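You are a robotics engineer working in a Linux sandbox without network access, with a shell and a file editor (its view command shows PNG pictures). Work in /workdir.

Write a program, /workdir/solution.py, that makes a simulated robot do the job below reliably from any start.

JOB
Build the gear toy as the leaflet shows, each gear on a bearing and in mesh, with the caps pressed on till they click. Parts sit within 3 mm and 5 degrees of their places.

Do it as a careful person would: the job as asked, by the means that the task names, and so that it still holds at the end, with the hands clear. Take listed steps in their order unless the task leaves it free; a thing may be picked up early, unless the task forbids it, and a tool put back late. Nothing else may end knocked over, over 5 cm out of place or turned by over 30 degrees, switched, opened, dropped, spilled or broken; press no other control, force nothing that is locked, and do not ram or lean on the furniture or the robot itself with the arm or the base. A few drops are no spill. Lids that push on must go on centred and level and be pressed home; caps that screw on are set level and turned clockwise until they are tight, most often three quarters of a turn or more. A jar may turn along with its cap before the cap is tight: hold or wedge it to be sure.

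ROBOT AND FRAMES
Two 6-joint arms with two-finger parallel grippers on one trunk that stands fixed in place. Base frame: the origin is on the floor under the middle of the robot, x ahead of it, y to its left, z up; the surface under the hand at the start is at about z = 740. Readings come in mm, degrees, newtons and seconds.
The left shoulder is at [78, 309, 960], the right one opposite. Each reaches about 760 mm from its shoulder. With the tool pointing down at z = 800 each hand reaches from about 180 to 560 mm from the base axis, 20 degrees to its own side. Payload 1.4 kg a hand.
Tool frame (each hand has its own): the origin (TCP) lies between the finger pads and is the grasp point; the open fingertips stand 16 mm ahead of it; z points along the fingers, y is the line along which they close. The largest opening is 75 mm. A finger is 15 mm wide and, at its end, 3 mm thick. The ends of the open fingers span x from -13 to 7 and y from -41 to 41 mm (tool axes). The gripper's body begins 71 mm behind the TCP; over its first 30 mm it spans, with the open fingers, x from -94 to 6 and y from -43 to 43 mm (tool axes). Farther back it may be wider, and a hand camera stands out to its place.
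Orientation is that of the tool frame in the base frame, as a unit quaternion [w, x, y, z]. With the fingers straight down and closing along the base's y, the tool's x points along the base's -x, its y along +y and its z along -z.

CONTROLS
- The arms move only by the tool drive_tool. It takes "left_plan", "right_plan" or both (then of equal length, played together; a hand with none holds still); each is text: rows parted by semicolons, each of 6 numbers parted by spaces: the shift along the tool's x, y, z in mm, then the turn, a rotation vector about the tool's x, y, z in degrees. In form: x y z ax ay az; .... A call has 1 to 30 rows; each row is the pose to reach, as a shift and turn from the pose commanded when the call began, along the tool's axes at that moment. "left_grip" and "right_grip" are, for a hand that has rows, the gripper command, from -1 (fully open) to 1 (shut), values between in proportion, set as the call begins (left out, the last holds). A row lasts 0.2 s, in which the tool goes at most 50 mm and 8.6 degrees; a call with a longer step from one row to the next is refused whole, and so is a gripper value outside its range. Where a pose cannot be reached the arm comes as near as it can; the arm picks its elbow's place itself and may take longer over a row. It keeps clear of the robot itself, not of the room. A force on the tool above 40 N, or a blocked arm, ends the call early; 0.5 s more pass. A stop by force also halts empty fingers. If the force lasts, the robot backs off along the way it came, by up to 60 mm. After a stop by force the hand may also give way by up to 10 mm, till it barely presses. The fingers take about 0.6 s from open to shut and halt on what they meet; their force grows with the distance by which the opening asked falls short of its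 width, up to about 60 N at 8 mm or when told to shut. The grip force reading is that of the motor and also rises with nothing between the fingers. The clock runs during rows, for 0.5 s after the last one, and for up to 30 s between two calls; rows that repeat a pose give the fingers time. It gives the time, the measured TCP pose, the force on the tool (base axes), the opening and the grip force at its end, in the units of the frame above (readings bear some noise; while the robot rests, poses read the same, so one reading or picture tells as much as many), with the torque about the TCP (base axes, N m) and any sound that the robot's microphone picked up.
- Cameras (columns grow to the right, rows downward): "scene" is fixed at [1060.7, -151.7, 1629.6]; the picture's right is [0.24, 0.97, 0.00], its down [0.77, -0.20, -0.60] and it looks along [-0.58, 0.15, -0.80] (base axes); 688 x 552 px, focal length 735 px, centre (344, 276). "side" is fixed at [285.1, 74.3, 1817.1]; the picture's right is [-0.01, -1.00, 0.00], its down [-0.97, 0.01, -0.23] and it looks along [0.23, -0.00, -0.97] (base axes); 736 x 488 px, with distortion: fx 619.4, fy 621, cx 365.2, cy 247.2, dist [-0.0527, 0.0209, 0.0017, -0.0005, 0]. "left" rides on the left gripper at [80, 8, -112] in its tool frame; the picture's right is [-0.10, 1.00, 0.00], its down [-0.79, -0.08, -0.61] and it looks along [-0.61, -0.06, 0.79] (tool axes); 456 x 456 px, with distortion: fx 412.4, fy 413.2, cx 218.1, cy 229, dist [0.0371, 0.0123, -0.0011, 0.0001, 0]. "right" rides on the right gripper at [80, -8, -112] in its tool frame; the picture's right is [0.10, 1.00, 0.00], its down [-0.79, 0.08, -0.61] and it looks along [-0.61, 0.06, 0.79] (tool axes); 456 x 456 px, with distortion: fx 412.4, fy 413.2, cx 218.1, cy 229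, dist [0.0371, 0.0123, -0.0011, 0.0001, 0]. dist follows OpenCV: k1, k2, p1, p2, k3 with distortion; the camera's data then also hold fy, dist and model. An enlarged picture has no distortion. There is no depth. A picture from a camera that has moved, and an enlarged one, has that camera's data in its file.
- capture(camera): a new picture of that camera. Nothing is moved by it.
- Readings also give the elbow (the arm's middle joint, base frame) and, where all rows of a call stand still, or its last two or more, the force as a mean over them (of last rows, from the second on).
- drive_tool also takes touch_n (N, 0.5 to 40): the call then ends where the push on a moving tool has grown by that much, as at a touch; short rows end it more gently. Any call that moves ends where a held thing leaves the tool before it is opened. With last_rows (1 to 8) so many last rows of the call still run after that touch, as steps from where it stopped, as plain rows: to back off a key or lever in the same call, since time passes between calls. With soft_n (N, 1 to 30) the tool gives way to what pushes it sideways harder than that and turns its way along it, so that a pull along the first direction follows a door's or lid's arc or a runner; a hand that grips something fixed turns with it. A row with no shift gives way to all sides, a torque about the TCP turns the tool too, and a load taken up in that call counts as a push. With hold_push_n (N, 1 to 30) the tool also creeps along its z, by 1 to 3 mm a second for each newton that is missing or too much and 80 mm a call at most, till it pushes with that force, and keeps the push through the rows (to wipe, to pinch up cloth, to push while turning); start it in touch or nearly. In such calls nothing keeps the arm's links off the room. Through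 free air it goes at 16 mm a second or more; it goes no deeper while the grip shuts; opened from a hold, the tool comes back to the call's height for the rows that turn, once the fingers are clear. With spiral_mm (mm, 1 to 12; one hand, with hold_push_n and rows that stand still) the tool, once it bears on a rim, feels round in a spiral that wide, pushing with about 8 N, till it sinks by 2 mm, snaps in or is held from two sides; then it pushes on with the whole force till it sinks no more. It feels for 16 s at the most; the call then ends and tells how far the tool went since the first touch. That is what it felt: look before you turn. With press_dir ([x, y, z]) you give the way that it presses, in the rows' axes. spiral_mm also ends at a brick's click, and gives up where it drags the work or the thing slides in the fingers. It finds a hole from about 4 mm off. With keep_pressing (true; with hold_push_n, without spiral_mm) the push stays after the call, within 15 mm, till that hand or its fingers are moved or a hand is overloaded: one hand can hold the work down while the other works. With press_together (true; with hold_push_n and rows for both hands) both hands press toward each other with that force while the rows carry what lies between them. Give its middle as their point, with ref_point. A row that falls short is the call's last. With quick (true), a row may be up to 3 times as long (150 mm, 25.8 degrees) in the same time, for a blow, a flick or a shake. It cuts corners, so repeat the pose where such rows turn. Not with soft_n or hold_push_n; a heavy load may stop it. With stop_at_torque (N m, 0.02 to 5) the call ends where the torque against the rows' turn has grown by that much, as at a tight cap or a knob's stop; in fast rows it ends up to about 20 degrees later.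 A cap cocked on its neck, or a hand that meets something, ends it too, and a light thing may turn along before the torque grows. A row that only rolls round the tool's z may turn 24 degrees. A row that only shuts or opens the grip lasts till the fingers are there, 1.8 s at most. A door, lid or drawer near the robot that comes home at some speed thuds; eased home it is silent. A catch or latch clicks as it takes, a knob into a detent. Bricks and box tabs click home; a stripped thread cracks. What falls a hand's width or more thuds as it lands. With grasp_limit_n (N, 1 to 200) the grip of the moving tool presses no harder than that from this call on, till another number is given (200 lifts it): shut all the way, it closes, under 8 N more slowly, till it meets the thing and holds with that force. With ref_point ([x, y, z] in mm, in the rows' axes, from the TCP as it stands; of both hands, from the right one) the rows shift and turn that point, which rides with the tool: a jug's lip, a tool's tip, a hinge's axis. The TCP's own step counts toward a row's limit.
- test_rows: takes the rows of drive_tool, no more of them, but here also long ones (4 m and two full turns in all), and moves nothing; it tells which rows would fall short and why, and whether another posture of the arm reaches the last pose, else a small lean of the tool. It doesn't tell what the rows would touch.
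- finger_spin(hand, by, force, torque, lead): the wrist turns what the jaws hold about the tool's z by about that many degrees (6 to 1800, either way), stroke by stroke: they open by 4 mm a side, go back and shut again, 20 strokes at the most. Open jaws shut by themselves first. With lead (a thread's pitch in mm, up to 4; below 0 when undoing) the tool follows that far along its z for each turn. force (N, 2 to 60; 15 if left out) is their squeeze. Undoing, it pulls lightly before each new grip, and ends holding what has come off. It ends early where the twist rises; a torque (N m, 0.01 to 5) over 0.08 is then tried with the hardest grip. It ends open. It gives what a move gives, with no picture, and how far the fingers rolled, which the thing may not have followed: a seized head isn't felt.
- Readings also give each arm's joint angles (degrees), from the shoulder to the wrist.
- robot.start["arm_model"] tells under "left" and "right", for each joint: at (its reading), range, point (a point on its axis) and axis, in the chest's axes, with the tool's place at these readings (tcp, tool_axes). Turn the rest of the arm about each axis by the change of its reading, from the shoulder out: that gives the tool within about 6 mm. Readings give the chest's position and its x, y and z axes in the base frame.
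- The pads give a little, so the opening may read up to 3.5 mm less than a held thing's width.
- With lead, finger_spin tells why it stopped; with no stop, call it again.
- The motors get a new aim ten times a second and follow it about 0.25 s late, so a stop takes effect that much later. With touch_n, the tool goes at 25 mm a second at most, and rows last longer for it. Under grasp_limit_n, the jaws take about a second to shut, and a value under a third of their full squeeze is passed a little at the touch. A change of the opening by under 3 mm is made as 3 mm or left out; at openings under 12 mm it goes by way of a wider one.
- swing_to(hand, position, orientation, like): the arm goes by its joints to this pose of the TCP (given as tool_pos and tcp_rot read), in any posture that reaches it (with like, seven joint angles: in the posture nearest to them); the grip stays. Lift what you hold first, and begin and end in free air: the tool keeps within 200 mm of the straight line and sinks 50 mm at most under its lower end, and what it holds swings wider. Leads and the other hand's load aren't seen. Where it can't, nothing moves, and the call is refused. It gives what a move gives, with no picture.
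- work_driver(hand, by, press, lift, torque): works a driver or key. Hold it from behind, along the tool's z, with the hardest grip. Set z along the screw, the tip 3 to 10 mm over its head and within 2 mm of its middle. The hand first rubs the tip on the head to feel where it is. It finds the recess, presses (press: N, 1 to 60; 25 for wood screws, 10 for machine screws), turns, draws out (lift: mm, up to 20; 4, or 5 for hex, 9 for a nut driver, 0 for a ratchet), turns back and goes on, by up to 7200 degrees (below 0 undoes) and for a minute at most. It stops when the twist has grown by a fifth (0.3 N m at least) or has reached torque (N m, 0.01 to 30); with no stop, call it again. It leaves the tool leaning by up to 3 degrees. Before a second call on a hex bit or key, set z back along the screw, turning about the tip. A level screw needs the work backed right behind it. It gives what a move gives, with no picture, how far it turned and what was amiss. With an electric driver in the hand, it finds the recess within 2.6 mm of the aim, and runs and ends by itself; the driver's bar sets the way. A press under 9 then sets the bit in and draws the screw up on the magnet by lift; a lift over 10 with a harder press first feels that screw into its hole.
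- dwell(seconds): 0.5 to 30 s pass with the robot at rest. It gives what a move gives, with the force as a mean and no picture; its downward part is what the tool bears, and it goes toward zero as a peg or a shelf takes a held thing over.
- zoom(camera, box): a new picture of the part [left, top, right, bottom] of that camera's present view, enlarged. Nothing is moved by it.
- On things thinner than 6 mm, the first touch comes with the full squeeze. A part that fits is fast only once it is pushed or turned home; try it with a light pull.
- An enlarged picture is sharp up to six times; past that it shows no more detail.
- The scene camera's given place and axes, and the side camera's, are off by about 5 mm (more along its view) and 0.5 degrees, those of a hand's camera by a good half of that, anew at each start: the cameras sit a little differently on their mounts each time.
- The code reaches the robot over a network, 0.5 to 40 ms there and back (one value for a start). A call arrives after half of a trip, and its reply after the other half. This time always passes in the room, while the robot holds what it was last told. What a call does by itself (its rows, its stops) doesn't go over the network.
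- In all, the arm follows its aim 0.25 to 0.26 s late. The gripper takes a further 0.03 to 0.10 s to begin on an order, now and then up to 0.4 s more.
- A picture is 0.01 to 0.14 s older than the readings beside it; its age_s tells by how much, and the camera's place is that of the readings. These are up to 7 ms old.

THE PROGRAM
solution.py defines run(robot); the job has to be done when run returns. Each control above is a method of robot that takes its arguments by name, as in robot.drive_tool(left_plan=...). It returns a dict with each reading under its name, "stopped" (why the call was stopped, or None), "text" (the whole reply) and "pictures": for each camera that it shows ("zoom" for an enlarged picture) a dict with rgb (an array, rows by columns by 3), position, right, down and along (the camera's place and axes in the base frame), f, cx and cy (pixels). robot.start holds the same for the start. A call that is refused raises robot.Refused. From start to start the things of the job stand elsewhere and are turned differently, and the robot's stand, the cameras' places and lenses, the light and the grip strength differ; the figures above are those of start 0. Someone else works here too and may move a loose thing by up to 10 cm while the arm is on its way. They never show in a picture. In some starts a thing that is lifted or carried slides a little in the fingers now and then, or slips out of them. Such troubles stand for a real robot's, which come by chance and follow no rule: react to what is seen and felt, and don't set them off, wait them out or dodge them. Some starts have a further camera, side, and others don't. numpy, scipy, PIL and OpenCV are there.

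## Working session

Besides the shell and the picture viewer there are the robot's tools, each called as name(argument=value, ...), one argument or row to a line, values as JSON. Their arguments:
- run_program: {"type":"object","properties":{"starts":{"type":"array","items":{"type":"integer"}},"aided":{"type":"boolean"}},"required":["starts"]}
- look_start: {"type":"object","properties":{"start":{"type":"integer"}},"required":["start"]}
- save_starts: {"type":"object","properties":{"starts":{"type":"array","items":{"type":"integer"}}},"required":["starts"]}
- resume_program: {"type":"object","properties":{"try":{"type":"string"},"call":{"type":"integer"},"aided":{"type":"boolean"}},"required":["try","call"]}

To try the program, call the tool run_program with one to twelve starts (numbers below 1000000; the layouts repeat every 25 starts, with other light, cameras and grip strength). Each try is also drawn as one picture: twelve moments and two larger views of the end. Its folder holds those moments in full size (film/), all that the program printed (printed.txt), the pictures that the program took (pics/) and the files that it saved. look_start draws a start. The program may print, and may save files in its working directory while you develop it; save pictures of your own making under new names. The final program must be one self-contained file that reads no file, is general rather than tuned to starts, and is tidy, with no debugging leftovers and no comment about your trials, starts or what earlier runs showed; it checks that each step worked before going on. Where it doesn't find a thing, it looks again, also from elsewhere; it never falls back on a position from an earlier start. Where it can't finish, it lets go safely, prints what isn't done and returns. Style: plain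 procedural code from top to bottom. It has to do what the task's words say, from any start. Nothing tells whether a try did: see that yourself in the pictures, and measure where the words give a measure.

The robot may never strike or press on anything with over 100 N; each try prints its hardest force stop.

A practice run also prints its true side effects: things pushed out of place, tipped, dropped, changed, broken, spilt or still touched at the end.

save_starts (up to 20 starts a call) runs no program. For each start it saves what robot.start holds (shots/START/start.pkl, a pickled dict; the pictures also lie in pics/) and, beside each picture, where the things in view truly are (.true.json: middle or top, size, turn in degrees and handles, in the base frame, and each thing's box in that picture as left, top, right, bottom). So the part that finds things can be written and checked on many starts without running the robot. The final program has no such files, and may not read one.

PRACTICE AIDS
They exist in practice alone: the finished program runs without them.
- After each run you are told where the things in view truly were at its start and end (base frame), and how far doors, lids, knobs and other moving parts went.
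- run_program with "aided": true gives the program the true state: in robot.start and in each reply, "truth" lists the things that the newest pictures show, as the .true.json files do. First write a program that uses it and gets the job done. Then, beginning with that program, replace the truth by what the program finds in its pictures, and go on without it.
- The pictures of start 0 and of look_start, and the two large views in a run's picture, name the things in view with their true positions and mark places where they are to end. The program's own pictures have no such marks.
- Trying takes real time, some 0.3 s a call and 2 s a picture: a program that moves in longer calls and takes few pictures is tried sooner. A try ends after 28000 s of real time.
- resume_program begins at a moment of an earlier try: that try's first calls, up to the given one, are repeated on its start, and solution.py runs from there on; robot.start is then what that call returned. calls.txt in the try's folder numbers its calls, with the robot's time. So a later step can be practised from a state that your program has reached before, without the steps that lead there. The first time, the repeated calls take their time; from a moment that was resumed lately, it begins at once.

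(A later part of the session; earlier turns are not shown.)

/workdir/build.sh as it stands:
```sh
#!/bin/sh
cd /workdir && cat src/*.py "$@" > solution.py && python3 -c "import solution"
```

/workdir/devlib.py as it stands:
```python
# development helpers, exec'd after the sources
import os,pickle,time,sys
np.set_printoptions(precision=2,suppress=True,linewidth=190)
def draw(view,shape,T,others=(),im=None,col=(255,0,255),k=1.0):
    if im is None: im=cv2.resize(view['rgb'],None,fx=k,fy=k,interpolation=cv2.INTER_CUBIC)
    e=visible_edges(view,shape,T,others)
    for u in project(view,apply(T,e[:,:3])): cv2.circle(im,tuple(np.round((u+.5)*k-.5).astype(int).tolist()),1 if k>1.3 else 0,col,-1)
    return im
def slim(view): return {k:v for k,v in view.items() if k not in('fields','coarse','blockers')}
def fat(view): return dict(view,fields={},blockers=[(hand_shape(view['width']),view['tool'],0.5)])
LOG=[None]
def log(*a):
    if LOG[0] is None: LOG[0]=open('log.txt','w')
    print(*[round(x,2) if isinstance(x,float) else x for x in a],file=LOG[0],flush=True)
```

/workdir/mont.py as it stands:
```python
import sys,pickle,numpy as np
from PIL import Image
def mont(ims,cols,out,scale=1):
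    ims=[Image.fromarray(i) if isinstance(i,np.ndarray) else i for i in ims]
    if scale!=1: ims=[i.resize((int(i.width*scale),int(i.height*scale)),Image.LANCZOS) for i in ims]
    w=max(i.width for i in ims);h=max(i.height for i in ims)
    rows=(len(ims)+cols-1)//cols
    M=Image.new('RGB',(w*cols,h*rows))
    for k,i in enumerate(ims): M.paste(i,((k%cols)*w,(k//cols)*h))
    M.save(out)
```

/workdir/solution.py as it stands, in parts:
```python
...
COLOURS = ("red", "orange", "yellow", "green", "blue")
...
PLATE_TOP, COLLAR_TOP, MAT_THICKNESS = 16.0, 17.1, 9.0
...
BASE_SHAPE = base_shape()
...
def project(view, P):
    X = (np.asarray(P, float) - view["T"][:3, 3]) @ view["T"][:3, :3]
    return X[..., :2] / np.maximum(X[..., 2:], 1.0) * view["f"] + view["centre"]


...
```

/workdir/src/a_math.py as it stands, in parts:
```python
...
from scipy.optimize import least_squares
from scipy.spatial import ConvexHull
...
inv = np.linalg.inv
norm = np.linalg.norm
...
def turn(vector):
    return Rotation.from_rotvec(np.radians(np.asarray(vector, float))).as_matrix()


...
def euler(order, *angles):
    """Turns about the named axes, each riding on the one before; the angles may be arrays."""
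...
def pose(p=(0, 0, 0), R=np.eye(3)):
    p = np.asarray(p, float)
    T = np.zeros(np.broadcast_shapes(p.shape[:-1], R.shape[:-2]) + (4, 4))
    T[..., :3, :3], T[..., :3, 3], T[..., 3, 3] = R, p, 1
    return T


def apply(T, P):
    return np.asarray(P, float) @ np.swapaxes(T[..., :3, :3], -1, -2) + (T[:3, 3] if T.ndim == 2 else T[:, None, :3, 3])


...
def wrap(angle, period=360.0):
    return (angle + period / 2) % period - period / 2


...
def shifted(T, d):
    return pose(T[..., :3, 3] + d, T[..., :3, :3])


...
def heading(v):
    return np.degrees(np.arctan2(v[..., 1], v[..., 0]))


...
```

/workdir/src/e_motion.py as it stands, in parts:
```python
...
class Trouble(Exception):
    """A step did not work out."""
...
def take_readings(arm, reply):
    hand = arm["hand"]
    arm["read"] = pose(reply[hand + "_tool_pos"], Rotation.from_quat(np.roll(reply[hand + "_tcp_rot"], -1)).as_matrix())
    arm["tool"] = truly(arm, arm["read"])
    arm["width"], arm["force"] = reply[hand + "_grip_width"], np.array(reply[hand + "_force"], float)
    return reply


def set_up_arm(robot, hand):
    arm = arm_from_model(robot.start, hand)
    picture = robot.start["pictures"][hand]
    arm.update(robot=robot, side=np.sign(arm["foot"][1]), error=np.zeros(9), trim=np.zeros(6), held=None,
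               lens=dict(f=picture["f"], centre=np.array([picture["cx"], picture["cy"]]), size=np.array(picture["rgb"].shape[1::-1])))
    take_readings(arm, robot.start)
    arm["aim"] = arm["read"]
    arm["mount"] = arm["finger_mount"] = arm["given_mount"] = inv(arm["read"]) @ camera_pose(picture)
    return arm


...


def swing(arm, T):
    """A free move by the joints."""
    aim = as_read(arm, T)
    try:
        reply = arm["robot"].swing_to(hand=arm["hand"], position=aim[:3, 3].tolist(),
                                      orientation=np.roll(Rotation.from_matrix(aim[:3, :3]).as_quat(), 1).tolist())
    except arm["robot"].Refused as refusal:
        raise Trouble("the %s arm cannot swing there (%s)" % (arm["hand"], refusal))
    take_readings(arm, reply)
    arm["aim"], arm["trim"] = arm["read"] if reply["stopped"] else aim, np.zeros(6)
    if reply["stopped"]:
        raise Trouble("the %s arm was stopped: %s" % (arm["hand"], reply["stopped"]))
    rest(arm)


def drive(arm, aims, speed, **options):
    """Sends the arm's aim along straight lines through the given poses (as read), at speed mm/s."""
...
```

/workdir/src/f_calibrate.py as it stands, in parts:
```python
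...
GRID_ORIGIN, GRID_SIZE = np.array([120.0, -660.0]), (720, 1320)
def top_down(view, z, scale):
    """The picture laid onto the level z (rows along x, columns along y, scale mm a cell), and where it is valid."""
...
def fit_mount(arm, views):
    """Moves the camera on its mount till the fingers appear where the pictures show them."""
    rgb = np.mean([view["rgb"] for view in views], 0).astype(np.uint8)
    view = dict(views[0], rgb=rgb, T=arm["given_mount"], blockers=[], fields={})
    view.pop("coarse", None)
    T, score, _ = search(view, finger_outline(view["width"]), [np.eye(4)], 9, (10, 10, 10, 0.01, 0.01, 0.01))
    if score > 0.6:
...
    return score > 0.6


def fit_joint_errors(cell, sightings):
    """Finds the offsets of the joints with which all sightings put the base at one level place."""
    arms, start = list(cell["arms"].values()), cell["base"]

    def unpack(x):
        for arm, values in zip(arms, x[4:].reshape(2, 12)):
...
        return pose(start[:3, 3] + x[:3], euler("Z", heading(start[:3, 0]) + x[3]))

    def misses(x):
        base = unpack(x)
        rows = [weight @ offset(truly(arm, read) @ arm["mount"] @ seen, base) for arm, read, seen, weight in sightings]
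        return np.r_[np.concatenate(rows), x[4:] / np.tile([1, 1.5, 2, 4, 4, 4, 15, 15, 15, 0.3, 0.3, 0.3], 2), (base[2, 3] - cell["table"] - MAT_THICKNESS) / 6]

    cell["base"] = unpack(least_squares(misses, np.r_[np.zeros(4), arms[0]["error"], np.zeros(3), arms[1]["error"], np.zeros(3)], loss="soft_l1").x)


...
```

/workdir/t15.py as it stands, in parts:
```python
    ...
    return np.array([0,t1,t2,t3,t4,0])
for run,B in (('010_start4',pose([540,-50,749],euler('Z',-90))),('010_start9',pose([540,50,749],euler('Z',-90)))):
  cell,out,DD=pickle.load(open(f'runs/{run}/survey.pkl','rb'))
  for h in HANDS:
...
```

```bash
cd /workdir && python3 - <<'EOF'
s=open('src/e_motion.py').read()
s=s.replace('''        raise Trouble("the %s arm was stopped: %s" % (arm["hand"], reply["stopped"]))


def drive''','''        raise Trouble("the %s arm was stopped: %s" % (arm["hand"], reply["stopped"]))
    rest(arm)


def drive''',1)
s=s.replace('''def swing(arm, T):''','''def rest(arm):
    return take_readings(arm, arm["robot"].dwell(seconds=0.5))


def swing(arm, T):''')
open('src/e_motion.py','w').write(s)
s=open('src/f_calibrate.py').read()
s=s.replace('''        arm["mount"] = shifted(arm["given_mount"], -T[:3, 3])''','''        arm["finger_mount"] = shifted(arm["given_mount"], -T[:3, 3])''')
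s=s.replace('''x[4:].reshape(2, 9)):
            arm["error"] = values
''','''x[4:].reshape(2, 12)):
            arm["error"], arm["mount"] = values[:9], pose(R=turn(values[9:])) @ arm["finger_mount"]
''').replace('15, 15, 15], 2)','15, 15, 15, 0.3, 0.3, 0.3], 2)').replace('np.r_[0, 0, 0, 0, arms[0]["error"], arms[1]["error"]]','np.r_[np.zeros(4), arms[0]["error"], np.zeros(3), arms[1]["error"], np.zeros(3)]')
open('src/f_calibrate.py','w').write(s)
s=open('src/e_motion.py').read().replace('arm["mount"] = arm["given_mount"] =','arm["mount"] = arm["finger_mount"] = arm["given_mount"] =')
open('src/e_motion.py','w').write(s)
EOF
cat > src/g_survey.py <<'EOF'
# ---------------------------------------------------------------- finding the mat and the loose parts

MAT_SIZE = np.array([300.0, 740.0])
HUES = np.array([357.0, 18.0, 46.0, 138.0, 220.0])


def cells(P, scale):
    """Grid cells (column, row) of points."""
    return np.int32(np.round((np.asarray(P)[..., :2] - GRID_ORIGIN)[..., ::-1] / scale))


def corners_of(size):
    return np.array([(1, 1), (-1, 1), (-1, -1), (1, -1)]) * size / 2


def find_mat(cell, views):
    """The outline of the grey mat on the warm table."""
    votes = 0
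    for view in views:
        image, valid = top_down(view, cell["table"] + MAT_THICKNESS, 2)
        red, blue = image[..., 0] + 1.0, image[..., 2] + 1.0
        warmth = (red - blue) / (red + blue)
        valid &= image.max(2) > 70
        low, high = np.percentile(warmth[valid], (15, 85))
        votes = votes + valid * np.sign(low + 0.4 * (high - low) - warmth) * (high - low > 0.06)
    votes, found = np.clip(votes, -1, 1).astype(np.float32), []
    for yaw in np.arange(-6, 6.1, 0.5):
        template = np.zeros((261, 441), np.float32)
        for grow, value in ((24, -1), (0, 1), (-24, 0.1)):
            outline = corners_of(MAT_SIZE + grow) @ euler("Z", yaw)[:2, :2].T
            cv2.fillConvexPoly(template, np.int32(np.round(16 * ((220, 130) + outline[:, ::-1] / 2))), value, shift=4)
        _, score, _, (col, row) = cv2.minMaxLoc(cv2.filter2D(votes, -1, template, borderType=cv2.BORDER_CONSTANT))
        found.append((score, yaw, row, col))
    _, yaw, row, col = max(found)
    cell["mat"] = pose(np.r_[GRID_ORIGIN + (2 * row, 2 * col), cell["table"] + MAT_THICKNESS], euler("Z", yaw))


def colour_classes(rgb):
    """For each pixel the number of the toy colour nearest in hue, or -1 where it is pale or dark."""
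    hue, saturation, value = np.moveaxis(cv2.cvtColor(np.float32(rgb) / 255, cv2.COLOR_RGB2HSV), -1, 0)
    miss = np.abs(wrap(hue[..., None] - HUES))
    return np.where((saturation > 0.52) & (value > 0.15) & (miss.min(-1) < 30), miss.argmin(-1), -1)


def spots(cell, view):
    """Places (point, colour or None, area) where something stands out from the table and the mat."""
    level = cell["table"] + 16
    image, valid = top_down(dict(view, blockers=view["blockers"] + toy_blockers(cell, 3.0)), level, 1)
    nearest = distance_transform_edt(~valid[::3, ::3], return_distances=False, return_indices=True)
    ground = cv2.medianBlur(image[::3, ::3][nearest[0], nearest[1]], 35)
    lab = [cv2.cvtColor(np.float32(a) / 255, cv2.COLOR_RGB2Lab) for a in (cv2.blur(image, (3, 3)), ground)]
    unlike = np.inf
    for grown in (np.roll(lab[1], step, (0, 1)) for step in ((0, 0), (3, 0), (-3, 0), (0, 3), (0, -3))):
        unlike = np.minimum(unlike, norm((lab[0] - grown.repeat(3, 0).repeat(3, 1)) * (0.7, 1, 1), axis=2))
    classes, found = colour_classes(image), []
    for k in range(-1, 5):
        mask = np.uint8(valid & (unlike > 6) if k < 0 else valid & (unlike > 14) & (classes == k))
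        if k < 0:
            mask &= 1 - cv2.dilate(np.uint8((unlike > 25) & (classes >= 0) & (classes < 4)), np.ones((13, 13), np.uint8))
        mask = cv2.morphologyEx(cv2.morphologyEx(mask, cv2.MORPH_CLOSE, np.ones((3, 3), np.uint8)), cv2.MORPH_OPEN, np.ones((5, 5), np.uint8))
        _, _, stats, middles = cv2.connectedComponentsWithStats(mask)
        for area, (col, row) in zip(stats[1:, cv2.CC_STAT_AREA], middles[1:]):
            P = np.r_[GRID_ORIGIN + (row, col), level]
            if 60 < area < (1200 if k < 0 else 5000) and apply(inv(cell["mat"]), P)[0] < MAT_SIZE[0] / 2 + 45:
                found.append((P, COLOURS[k] if k >= 0 else None, area))
    return found


def toy_blockers(cell, grow):
    return [(BASE_SHAPE, cell["base"], grow)] + [(part["shape"], cell["base"] @ part["seat"], grow) for part in cell["fitted"]]


EOF
sed -i 's/^from scipy.optimize/from scipy.ndimage import distance_transform_edt\nfrom scipy.optimize/' src/a_math.py
./build.sh devlib.py; cat > t16.py <<'EOF'
from solution import *
from mont import mont
ims=[]
for run in ('010_start4','010_start9'):
    cell,out,DD=pickle.load(open(f'runs/{run}/survey.pkl','rb'));cell['fitted']=[]
    V=[fat(v) for h,v in out];t=time.time();find_mat(cell,V);print(cell['mat'][:3,3],heading(cell['mat'][:3,0]),cell['base'][:3,3],time.time()-t)
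    for v in V:
        t=time.time();S=spots(cell,v);im=v['rgb'].copy()
        O=apply(cell['mat'],np.c_[corners_of(MAT_SIZE),np.zeros(4)])
        for a,b in zip(O,np.roll(O,1,0)):
            for u in project(v,np.linspace(a,b,60)): cv2.circle(im,tuple(int(x) for x in u.round()),1,(255,0,255),-1)
        for P,c,area in S:
            u=tuple(int(x) for x in project(v,P));cv2.circle(im,u,14,(0,0,0) if c else (255,0,0),1);cv2.putText(im,f'{(c or "-")[0]}{area}',(u[0]+12,u[1]),0,.45,(0,0,0),1)
        ims.append(im[:400])
    print(time.time()-t)
mont(ims,4,'m1.png',1)
EOF
python3 t16.py
```

```text
[548. -54. 748.] 0.0 [552.39 -53.93 748.  ] 0.3443622589111328
0.25463104248046875
[534.    44.   748.16] 0.0 [536.41  44.84 748.16] 0.29331064224243164
0.2572638988494873
```

View /workdir/m1.png

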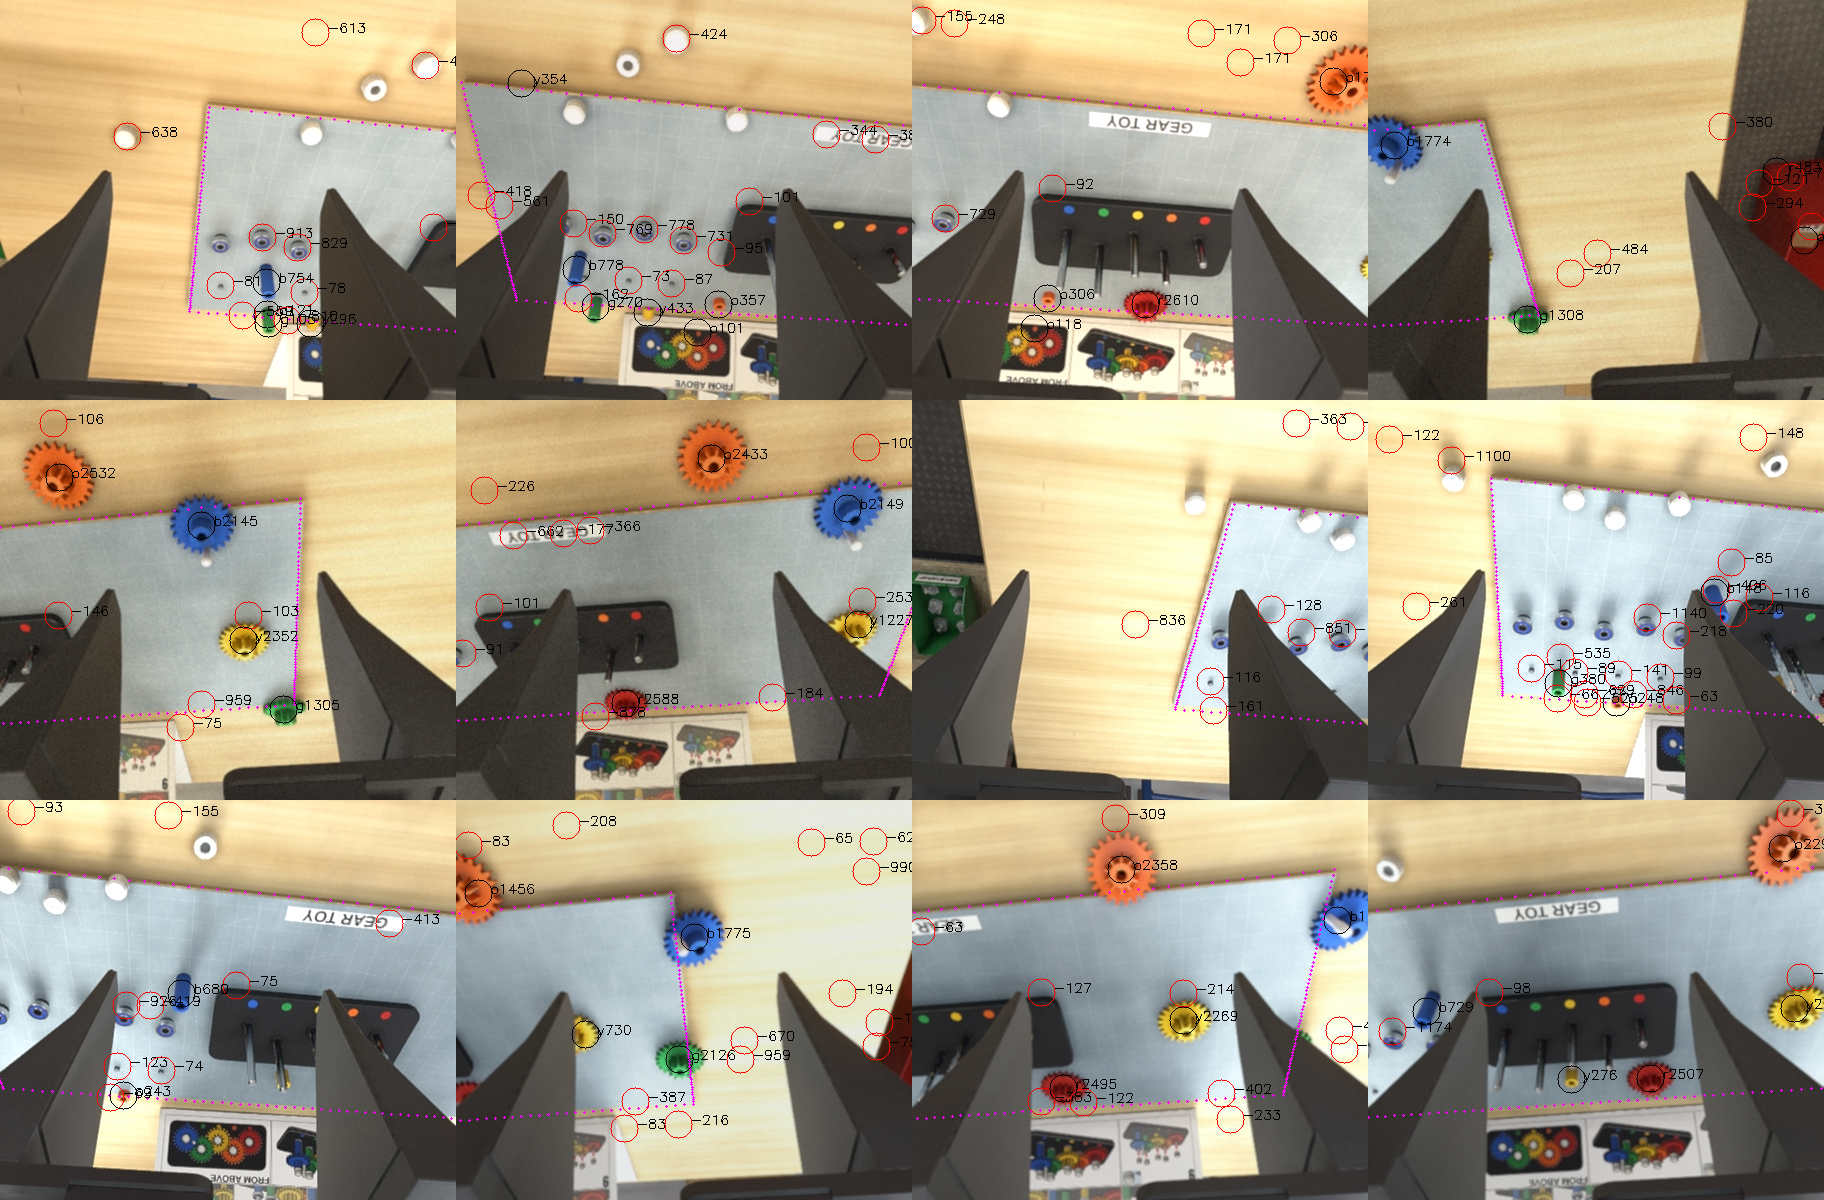

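```bash
cd /workdir && ls && wc -l src/*.py && cat build.sh
```

```text
__pycache__
build.sh
bundle.py
cal.pkl
devlib.py
exp1.py
exp2.py
kin.py
m1.png
m2.png
mont.py
pics
runs
shapes.py
shots
solution.py
src
start0
t1.py
t10.py
t11.py
t12.py
t13.py
t14.py
t15.py
t16.py
t2.py
t3.py
t4.py
t5.py
t6.py
t7.py
t8.py
t9.py
vis.py
   85 src/a_math.py
   62 src/b_arm.py
  128 src/c_shapes.py
  188 src/d_vision.py
  116 src/e_motion.py
  122 src/f_calibrate.py
   72 src/g_survey.py
  773 total
#!/bin/sh
cd /workdir && cat src/*.py "$@" > solution.py && python3 -c "import solution"
```

```bash
cd /workdir && cat src/a_math.py src/b_arm.py src/c_shapes.py
```

```text
"""Builds the gear toy: spacers, bearings, gears and caps go onto the five axles in the leaflet's order."""
import cv2
import numpy as np
from scipy.ndimage import distance_transform_edt
from scipy.optimize import least_squares
from scipy.spatial import ConvexHull
from scipy.spatial.transform import Rotation

cv2.setNumThreads(1)
inv = np.linalg.inv
norm = np.linalg.norm
UP = np.array([0.0, 0.0, 1.0])
HANDS = ("right", "left")


# ---------------------------------------------------------------- poses (4 x 4, mm and degrees)

def turn(vector):
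    return Rotation.from_rotvec(np.radians(np.asarray(vector, float))).as_matrix()


def turn_of(R):
    return np.degrees(Rotation.from_matrix(R).as_rotvec())


def euler(order, *angles):
    """Turns about the named axes, each riding on the one before; the angles may be arrays."""
    R = np.eye(3)
    for name, angle in zip(order, angles):
        K, a = np.cross(np.eye(3), np.eye(3)["XYZ".index(name)]), np.radians(angle)[..., None, None]
        R = R @ (np.eye(3) + np.sin(a) * K + (1 - np.cos(a)) * (K @ K))
    return R


def pose(p=(0, 0, 0), R=np.eye(3)):
    p = np.asarray(p, float)
    T = np.zeros(np.broadcast_shapes(p.shape[:-1], R.shape[:-2]) + (4, 4))
    T[..., :3, :3], T[..., :3, 3], T[..., 3, 3] = R, p, 1
    return T


def apply(T, P):
    return np.asarray(P, float) @ np.swapaxes(T[..., :3, :3], -1, -2) + (T[:3, 3] if T.ndim == 2 else T[:, None, :3, 3])


def unit(v):
    return v / np.maximum(norm(v, axis=-1, keepdims=True), 1e-9)


def wrap(angle, period=360.0):
    return (angle + period / 2) % period - period / 2


def nudged(T, x):
    """T shifted by x[:3] and turned about its origin by x[3:], both along the base's axes."""
    return pose(T[:3, 3] + x[:3], turn(x[3:]) @ T[:3, :3])


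def shifted(T, d):
    return pose(T[..., :3, 3] + d, T[..., :3, :3])


def offset(T, T0):
    return np.concatenate([T[..., :3, 3] - T0[..., :3, 3], turn_of(T[..., :3, :3] @ np.swapaxes(T0[..., :3, :3], -1, -2))], -1)


def turn_between(a, b):
    """The least rotation that takes the unit vector a to b."""
    axis = np.cross(a, b)
    return turn(unit(axis) * np.degrees(np.arctan2(norm(axis), a @ b)))


def heading(v):
    return np.degrees(np.arctan2(v[..., 1], v[..., 0]))


def lean(T):
    return np.degrees(np.arccos(np.clip(T[..., 2, 2], -1, 1)))


def facing(yaw, pitch, roll=0.0):
    """Tool orientation: straight down at pitch 0; a positive pitch swings the fingers out toward the heading yaw."""
    return euler("ZYZ", yaw, 180.0 - np.asarray(pitch), roll)


# ---------------------------------------------------------------- the arms' geometry

LINK_TO_TOOL = np.array([[0.0, 0, 1], [0, 1, 0], [-1, 0, 0]])
USED_JOINTS = [0, 1, 3, 4, 5, 6]


def arm_from_model(start, hand):
    """Link lengths and limits, with the joints counted as: swing, three bends (downward), side bend, roll."""
    model, chest = start["arm_model"][hand], np.array(start["chest position"], float)
    at, span, point, axis = (np.array(model[k], float)[USED_JOINTS] for k in ("at", "range", "point", "axis"))
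    point += chest
    tool = pose(model["tcp"] + chest, Rotation.from_matrix(np.array(model["tool_axes"]).T).as_matrix())
    wrist = point[4] + axis[4] * ((point[5] - point[4]) @ axis[4])
    arm = dict(hand=hand, foot=np.r_[point[0, :2], point[1, 2]], shoulder=norm(point[1, :2] - point[0, :2]),
               links=norm(np.diff([point[1], point[2], point[3], wrist], axis=0), axis=1),
               tip=(tool[:3, 3] - wrist) @ tool[:3, :3], limits=np.tile([-360.0, 360.0], (6, 1)))
    q = inverse(arm, tool)[0]
    side = euler("ZY", q[0], q[1:4].sum())
    arm["sign"] = np.sign((axis * [UP, side[:, 1], side[:, 1], side[:, 1], side[:, 2], tool[:3, 2]]).sum(1))
    arm["zero"] = q - arm["sign"] * at
    arm["limits"] = np.sort(span * arm["sign"][:, None] + arm["zero"][:, None], axis=1)
    return arm


def forward(arm, q):
    bends = np.radians(np.cumsum(q[..., 1:4], -1))
    out, swing = arm["shoulder"] + np.cos(bends) @ arm["links"], np.radians(q[..., 0])
    wrist = arm["foot"] + np.stack([out * np.cos(swing), out * np.sin(swing), -np.sin(bends) @ arm["links"]], -1)
    R = euler("Z", q[..., 0]) @ euler("YZX", q[..., 1:4].sum(-1), q[..., 4], q[..., 5]) @ LINK_TO_TOOL
    return pose(wrist + R @ arm["tip"], R)


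def inverse(arm, T):
    """Joint angles for tool poses, and the margin (mm of reach or degrees of a joint) that they leave."""
    wrist = T[..., :3, 3] - T[..., :3, :3] @ arm["tip"] - arm["foot"]
    swing = heading(wrist)
    M = euler("Z", -swing) @ T[..., :3, :3] @ LINK_TO_TOOL.T
    last = np.arctan2(-M[..., 2, 0], M[..., 0, 0])
    a, b, c = arm["links"]
    out, down = norm(wrist[..., :2], axis=-1) - arm["shoulder"] - c * np.cos(last), -wrist[..., 2] - c * np.sin(last)
    span = np.hypot(out, down)
    elbow = np.arccos(np.clip((span ** 2 - a * a - b * b) / (2 * a * b), -1, 1))
    first = np.arctan2(down, out) - np.arctan2(b * np.sin(elbow), a + b * np.cos(elbow))
    q = np.stack([swing, *np.degrees([first, elbow, last - first - elbow, np.arcsin(np.clip(M[..., 1, 0], -1, 1)),
                                      np.arctan2(-M[..., 1, 2], M[..., 1, 1])])], -1)
    return q, np.minimum(a + b - span, np.minimum(q - arm["limits"][:, 0], arm["limits"][:, 1] - q).min(-1))


def truly(arm, T):
    """Where the tool really is when the motors read T."""
    return shifted(forward(arm, inverse(arm, T)[0] + arm["error"][:6]), arm["error"][6:])


def as_read(arm, T):
    """What the motors read when the tool really is at T."""
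    return forward(arm, inverse(arm, shifted(T, -arm["error"][6:]))[0] - arm["error"][:6])


def reach_margin(arm, T):
    return np.minimum(inverse(arm, shifted(T, -arm["error"][6:]))[1], inverse(arm, as_read(arm, T))[1])


# ---------------------------------------------------------------- the shapes of the toy and of the hand
# A shape lists its edges as rings (x, y, radius, z, weight), tubes (x, y, radius, z0, z1, weight) and
# lines (from, to, weight), and what blocks the view as solids (x, y, radius, z0, z1) and convex hulls.

COLOURS = ("red", "orange", "yellow", "green", "blue")
STEP = 11.0
AXLES = np.array([((i - 2) * 35.5, 10.23 if i % 2 else -10.23, 54.1 + STEP * i) for i in range(5)])
PLATE_TOP, COLLAR_TOP, MAT_THICKNESS = 16.0, 17.1, 9.0
PLATE = np.array([(sx * 95.74 + 13.5 * np.cos(a), sy * 35.41 + 13.5 * np.sin(a))
                  for k, (sx, sy) in enumerate([(1, 1), (-1, 1), (-1, -1), (1, -1)])
                  for a in np.radians(90 * k + np.linspace(0, 90, 5))])
WHEEL_PITCH, PINION_PITCH = 360 / 22, 360 / 10
HANDLE = (19.3, 0.0, 24.6)


def hull(points):
    return np.unique(ConvexHull(points).equations.round(5), axis=0)


def base_shape():
    shape = dict(rings=[], tubes=[], lines=[], solids=[])
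    for x, y, top in AXLES:
        shape["rings"] += [(x, -39.64, 5.22, PLATE_TOP + 0.1, 1.5), (x, y, 2.58, top, 1.5), (x, y, 3.84, top - 2.18, 1),
                           (x, y, 8.2, COLLAR_TOP, 0.5)]
        shape["tubes"] += [(x, y, 3.84, COLLAR_TOP, top - 2.18, 1)]
        shape["solids"] += [(x, y, 3.84, PLATE_TOP, top - 2.18), (x, y, 2.58, PLATE_TOP, top)]
    for z, weight in ((3.56, 0.4), (15.56, 1)):
        shape["lines"] += [((*p, z), (*q, z), weight) for p, q in zip(PLATE, np.roll(PLATE, 1, 0))]
    shape["hulls"] = [hull([(*p, z) for p in PLATE for z in (3.56, 15.56)])]
    return shape


def spacer_shape(height):
    h = height / 2
    rings = [(0, 0, r, side * (h - drop), weight) for side in (-1, 1)
             for r, drop, weight in ((7.87, 0.46, 1), (7.31, 0, 0.4), (4.07, 0.68, 1))]
    return dict(rings=rings, tubes=[(0, 0, 7.87, 0.46 - h, h - 0.46, 1.5)], solids=[(0, 0, 7.87, 0.7 - h, h - 0.7)])


def bearing_shape():
    rings = [(0, 0, r, side * z, weight) for side in (-1, 1)
             for r, z, weight in ((11, 3.03, 1), (8.91, 3.56, 1), (5.94, 3.14, 1), (4.06, 3.0, 0.7))]
    return dict(rings=rings, tubes=[(0, 0, 11, -3.03, 3.03, 1.5)], solids=[(0, 0, 11, -3.0, 3.0)])


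def cap_shape():
    return dict(rings=[(0, 0, 9, -6.7, 1), (0, 0, 9, 5, 1), (0, 0, 7, 7, 1), (0, 0, 4.1, -6.8, 1.5)],
                tubes=[(0, 0, 9, -6.7, 5, 1.5)], solids=[(0, 0, 9, -6.7, 5), (0, 0, 7, 0, 7)])


def teeth(count, profile, low, high):
    """Edges of a ring of teeth; the profile gives (radius, half width) from the root to the tip."""
    lines = []
    for R in euler("Z", np.arange(count) * 360 / count):
        for side in (-1, 1):
            flank = [R @ (r, side * w, high) for r, w in profile]
            lines += [(p, q, 1) for p, q in zip(flank, flank[1:])]
        lines.append((R @ (profile[-1][0], 0, low), R @ (profile[-1][0], 0, high), 0.5))
    return lines


def gear_shape(crank):
    shape = dict(rings=[(0, 0, 24.15, -5, 1), (0, 0, 4.24, 12.08, 2)], solids=[(0, 0, 25.5, -13, -5.1)],
                 lines=teeth(22, [(24.15, 2.09), (27.1, 1.59), (29.5, 0.56)], -12.24, -5))
    if crank:
        x, y, top = HANDLE
        shape["rings"] += [(0, 0, 10.36, 12.5, 1), (0, 0, 10.36, -5, 0.5), (x, y, 4.44, top - 1.5, 1), (x, y, 2.96, top, 1),
                           (x, y, 3.47, -5, 1)]
        shape["tubes"] = [(0, 0, 10.36, -5, 12.5, 1), (x, y, 4.44, top - 13, top - 1.5, 1), (x, y, 3.47, -5, 7, 1)]
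        shape["solids"] += [(0, 0, 10.36, -13, 12), (x, y, 3.47, -5, top), (x, y, 4.44, top - 13, top - 1.5)]
    else:
        shape["lines"] += teeth(10, [(9, 0.47), (12.16, 0.49), (14.6, 0.25)], -5, 12.78)
        shape["solids"] += [(0, 0, 9, -13, 12), (0, 0, 12, -13, 9)]
    return shape


def make_kinds():
    """For each kind of part: its size, the width that the fingers take it by and how far down they may reach."""
    kinds = {"bearing": dict(sort="bearing", colour=None, radius=11.0, height=7.0, grip=22.0, depth=10.0, shape=bearing_shape()),
             "cap": dict(sort="cap", colour=None, radius=9.0, height=14.0, grip=18.0, depth=10.5, shape=cap_shape())}
    for i, colour in enumerate(COLOURS):
        kinds[colour + " gear"] = dict(sort="gear", colour=colour, radius=29.5, height=26.0, grip=20.7 if i == 4 else 29.2,
                                       depth=15.0, shape=gear_shape(i == 4), crank=i == 4)
        if i:
            kinds[colour + " spacer"] = dict(sort="spacer", colour=colour, radius=7.9, height=STEP * i, grip=15.8, depth=17.0,
                                             shape=spacer_shape(STEP * i))
    return {name: dict(kind, name=name) for name, kind in kinds.items()}


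def finger_outline(width):
    """The edges of the fingers as the hand's camera sees them, in the tool frame."""
    edges = [((6.2, 3.47, 11.6), (6.2, 7.6, -11.4), 1), ((6.2, 7.6, -11.4), (6.2, 21.8, -45.3), 1),
             ((6.2, 0, 15.7), (6.2, 2.74, 15.7), 4), ((4.2, 0, 15.7), (-6.8, 0.07, 15.7), 1),
             ((-6.8, 0.07, 15.7), (-20.8, 0.25, -0.3), 1), ((-20.8, 0.25, -0.3), (-40.8, 1.56, -25.3), 1)]
    return dict(lines=[(*(np.add([p, q], (0, width / 2, 0)) * (1, side, 1)), weight) for p, q, weight in edges for side in (-1, 1)])


def finger_pieces(width):
    levels = [(-6, 3.2, 16), (-29, 7.6, -11), (-47, 16, -31), (-66, 22, -46), (-95, 24.5, -53)]
    slices = [np.array([(x, width / 2 + y, z) for x in (front, 7) for y in (0, thick)]) for front, thick, z in levels]
    return [np.r_[a, b] * (1, side, 1) for a, b in zip(slices, slices[1:]) for side in (-1, 1)]


def box(xs, ys, zs):
    return np.array([(x, y, z) for z in zs for x in xs for y in ys], float)


def hand_shape(width):
    pieces = finger_pieces(width) + [box((-95, 7), (-65, 65), (-53, -90))]
    return dict(hulls=[hull(piece) for piece in pieces])


def hand_points(width):
    """Points all over the fingers, the gripper's body and its camera, in the tool frame."""
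    pieces = [(piece, (4, 1, 5)) for piece in finger_pieces(width)[:2]] + [(piece, (6, 2, 3)) for piece in finger_pieces(width)[2:]]
    pieces += [(box((-95, 7), (-45, 45), (-56, -88)), (9, 8, 2)), (box((7, 72), (-20, 20), (-116, -128)), (6, 4, 2)),
               (box((72, 100), (-22, 22), (-106, -135)), (4, 5, 3))]
    points = []
    for corners, counts in pieces:
        u, v, w = (np.linspace([1, 0], [0, 1], max(n, 2)) for n in counts)
        points.append(np.einsum("ka,ib,jc,abcd->kijd", w, u, v, corners.reshape(2, 2, 2, 3)).reshape(-1, 3))
    return np.unique(np.concatenate(points).round(1), axis=0)


BASE_SHAPE = base_shape()
KINDS = make_kinds()
```

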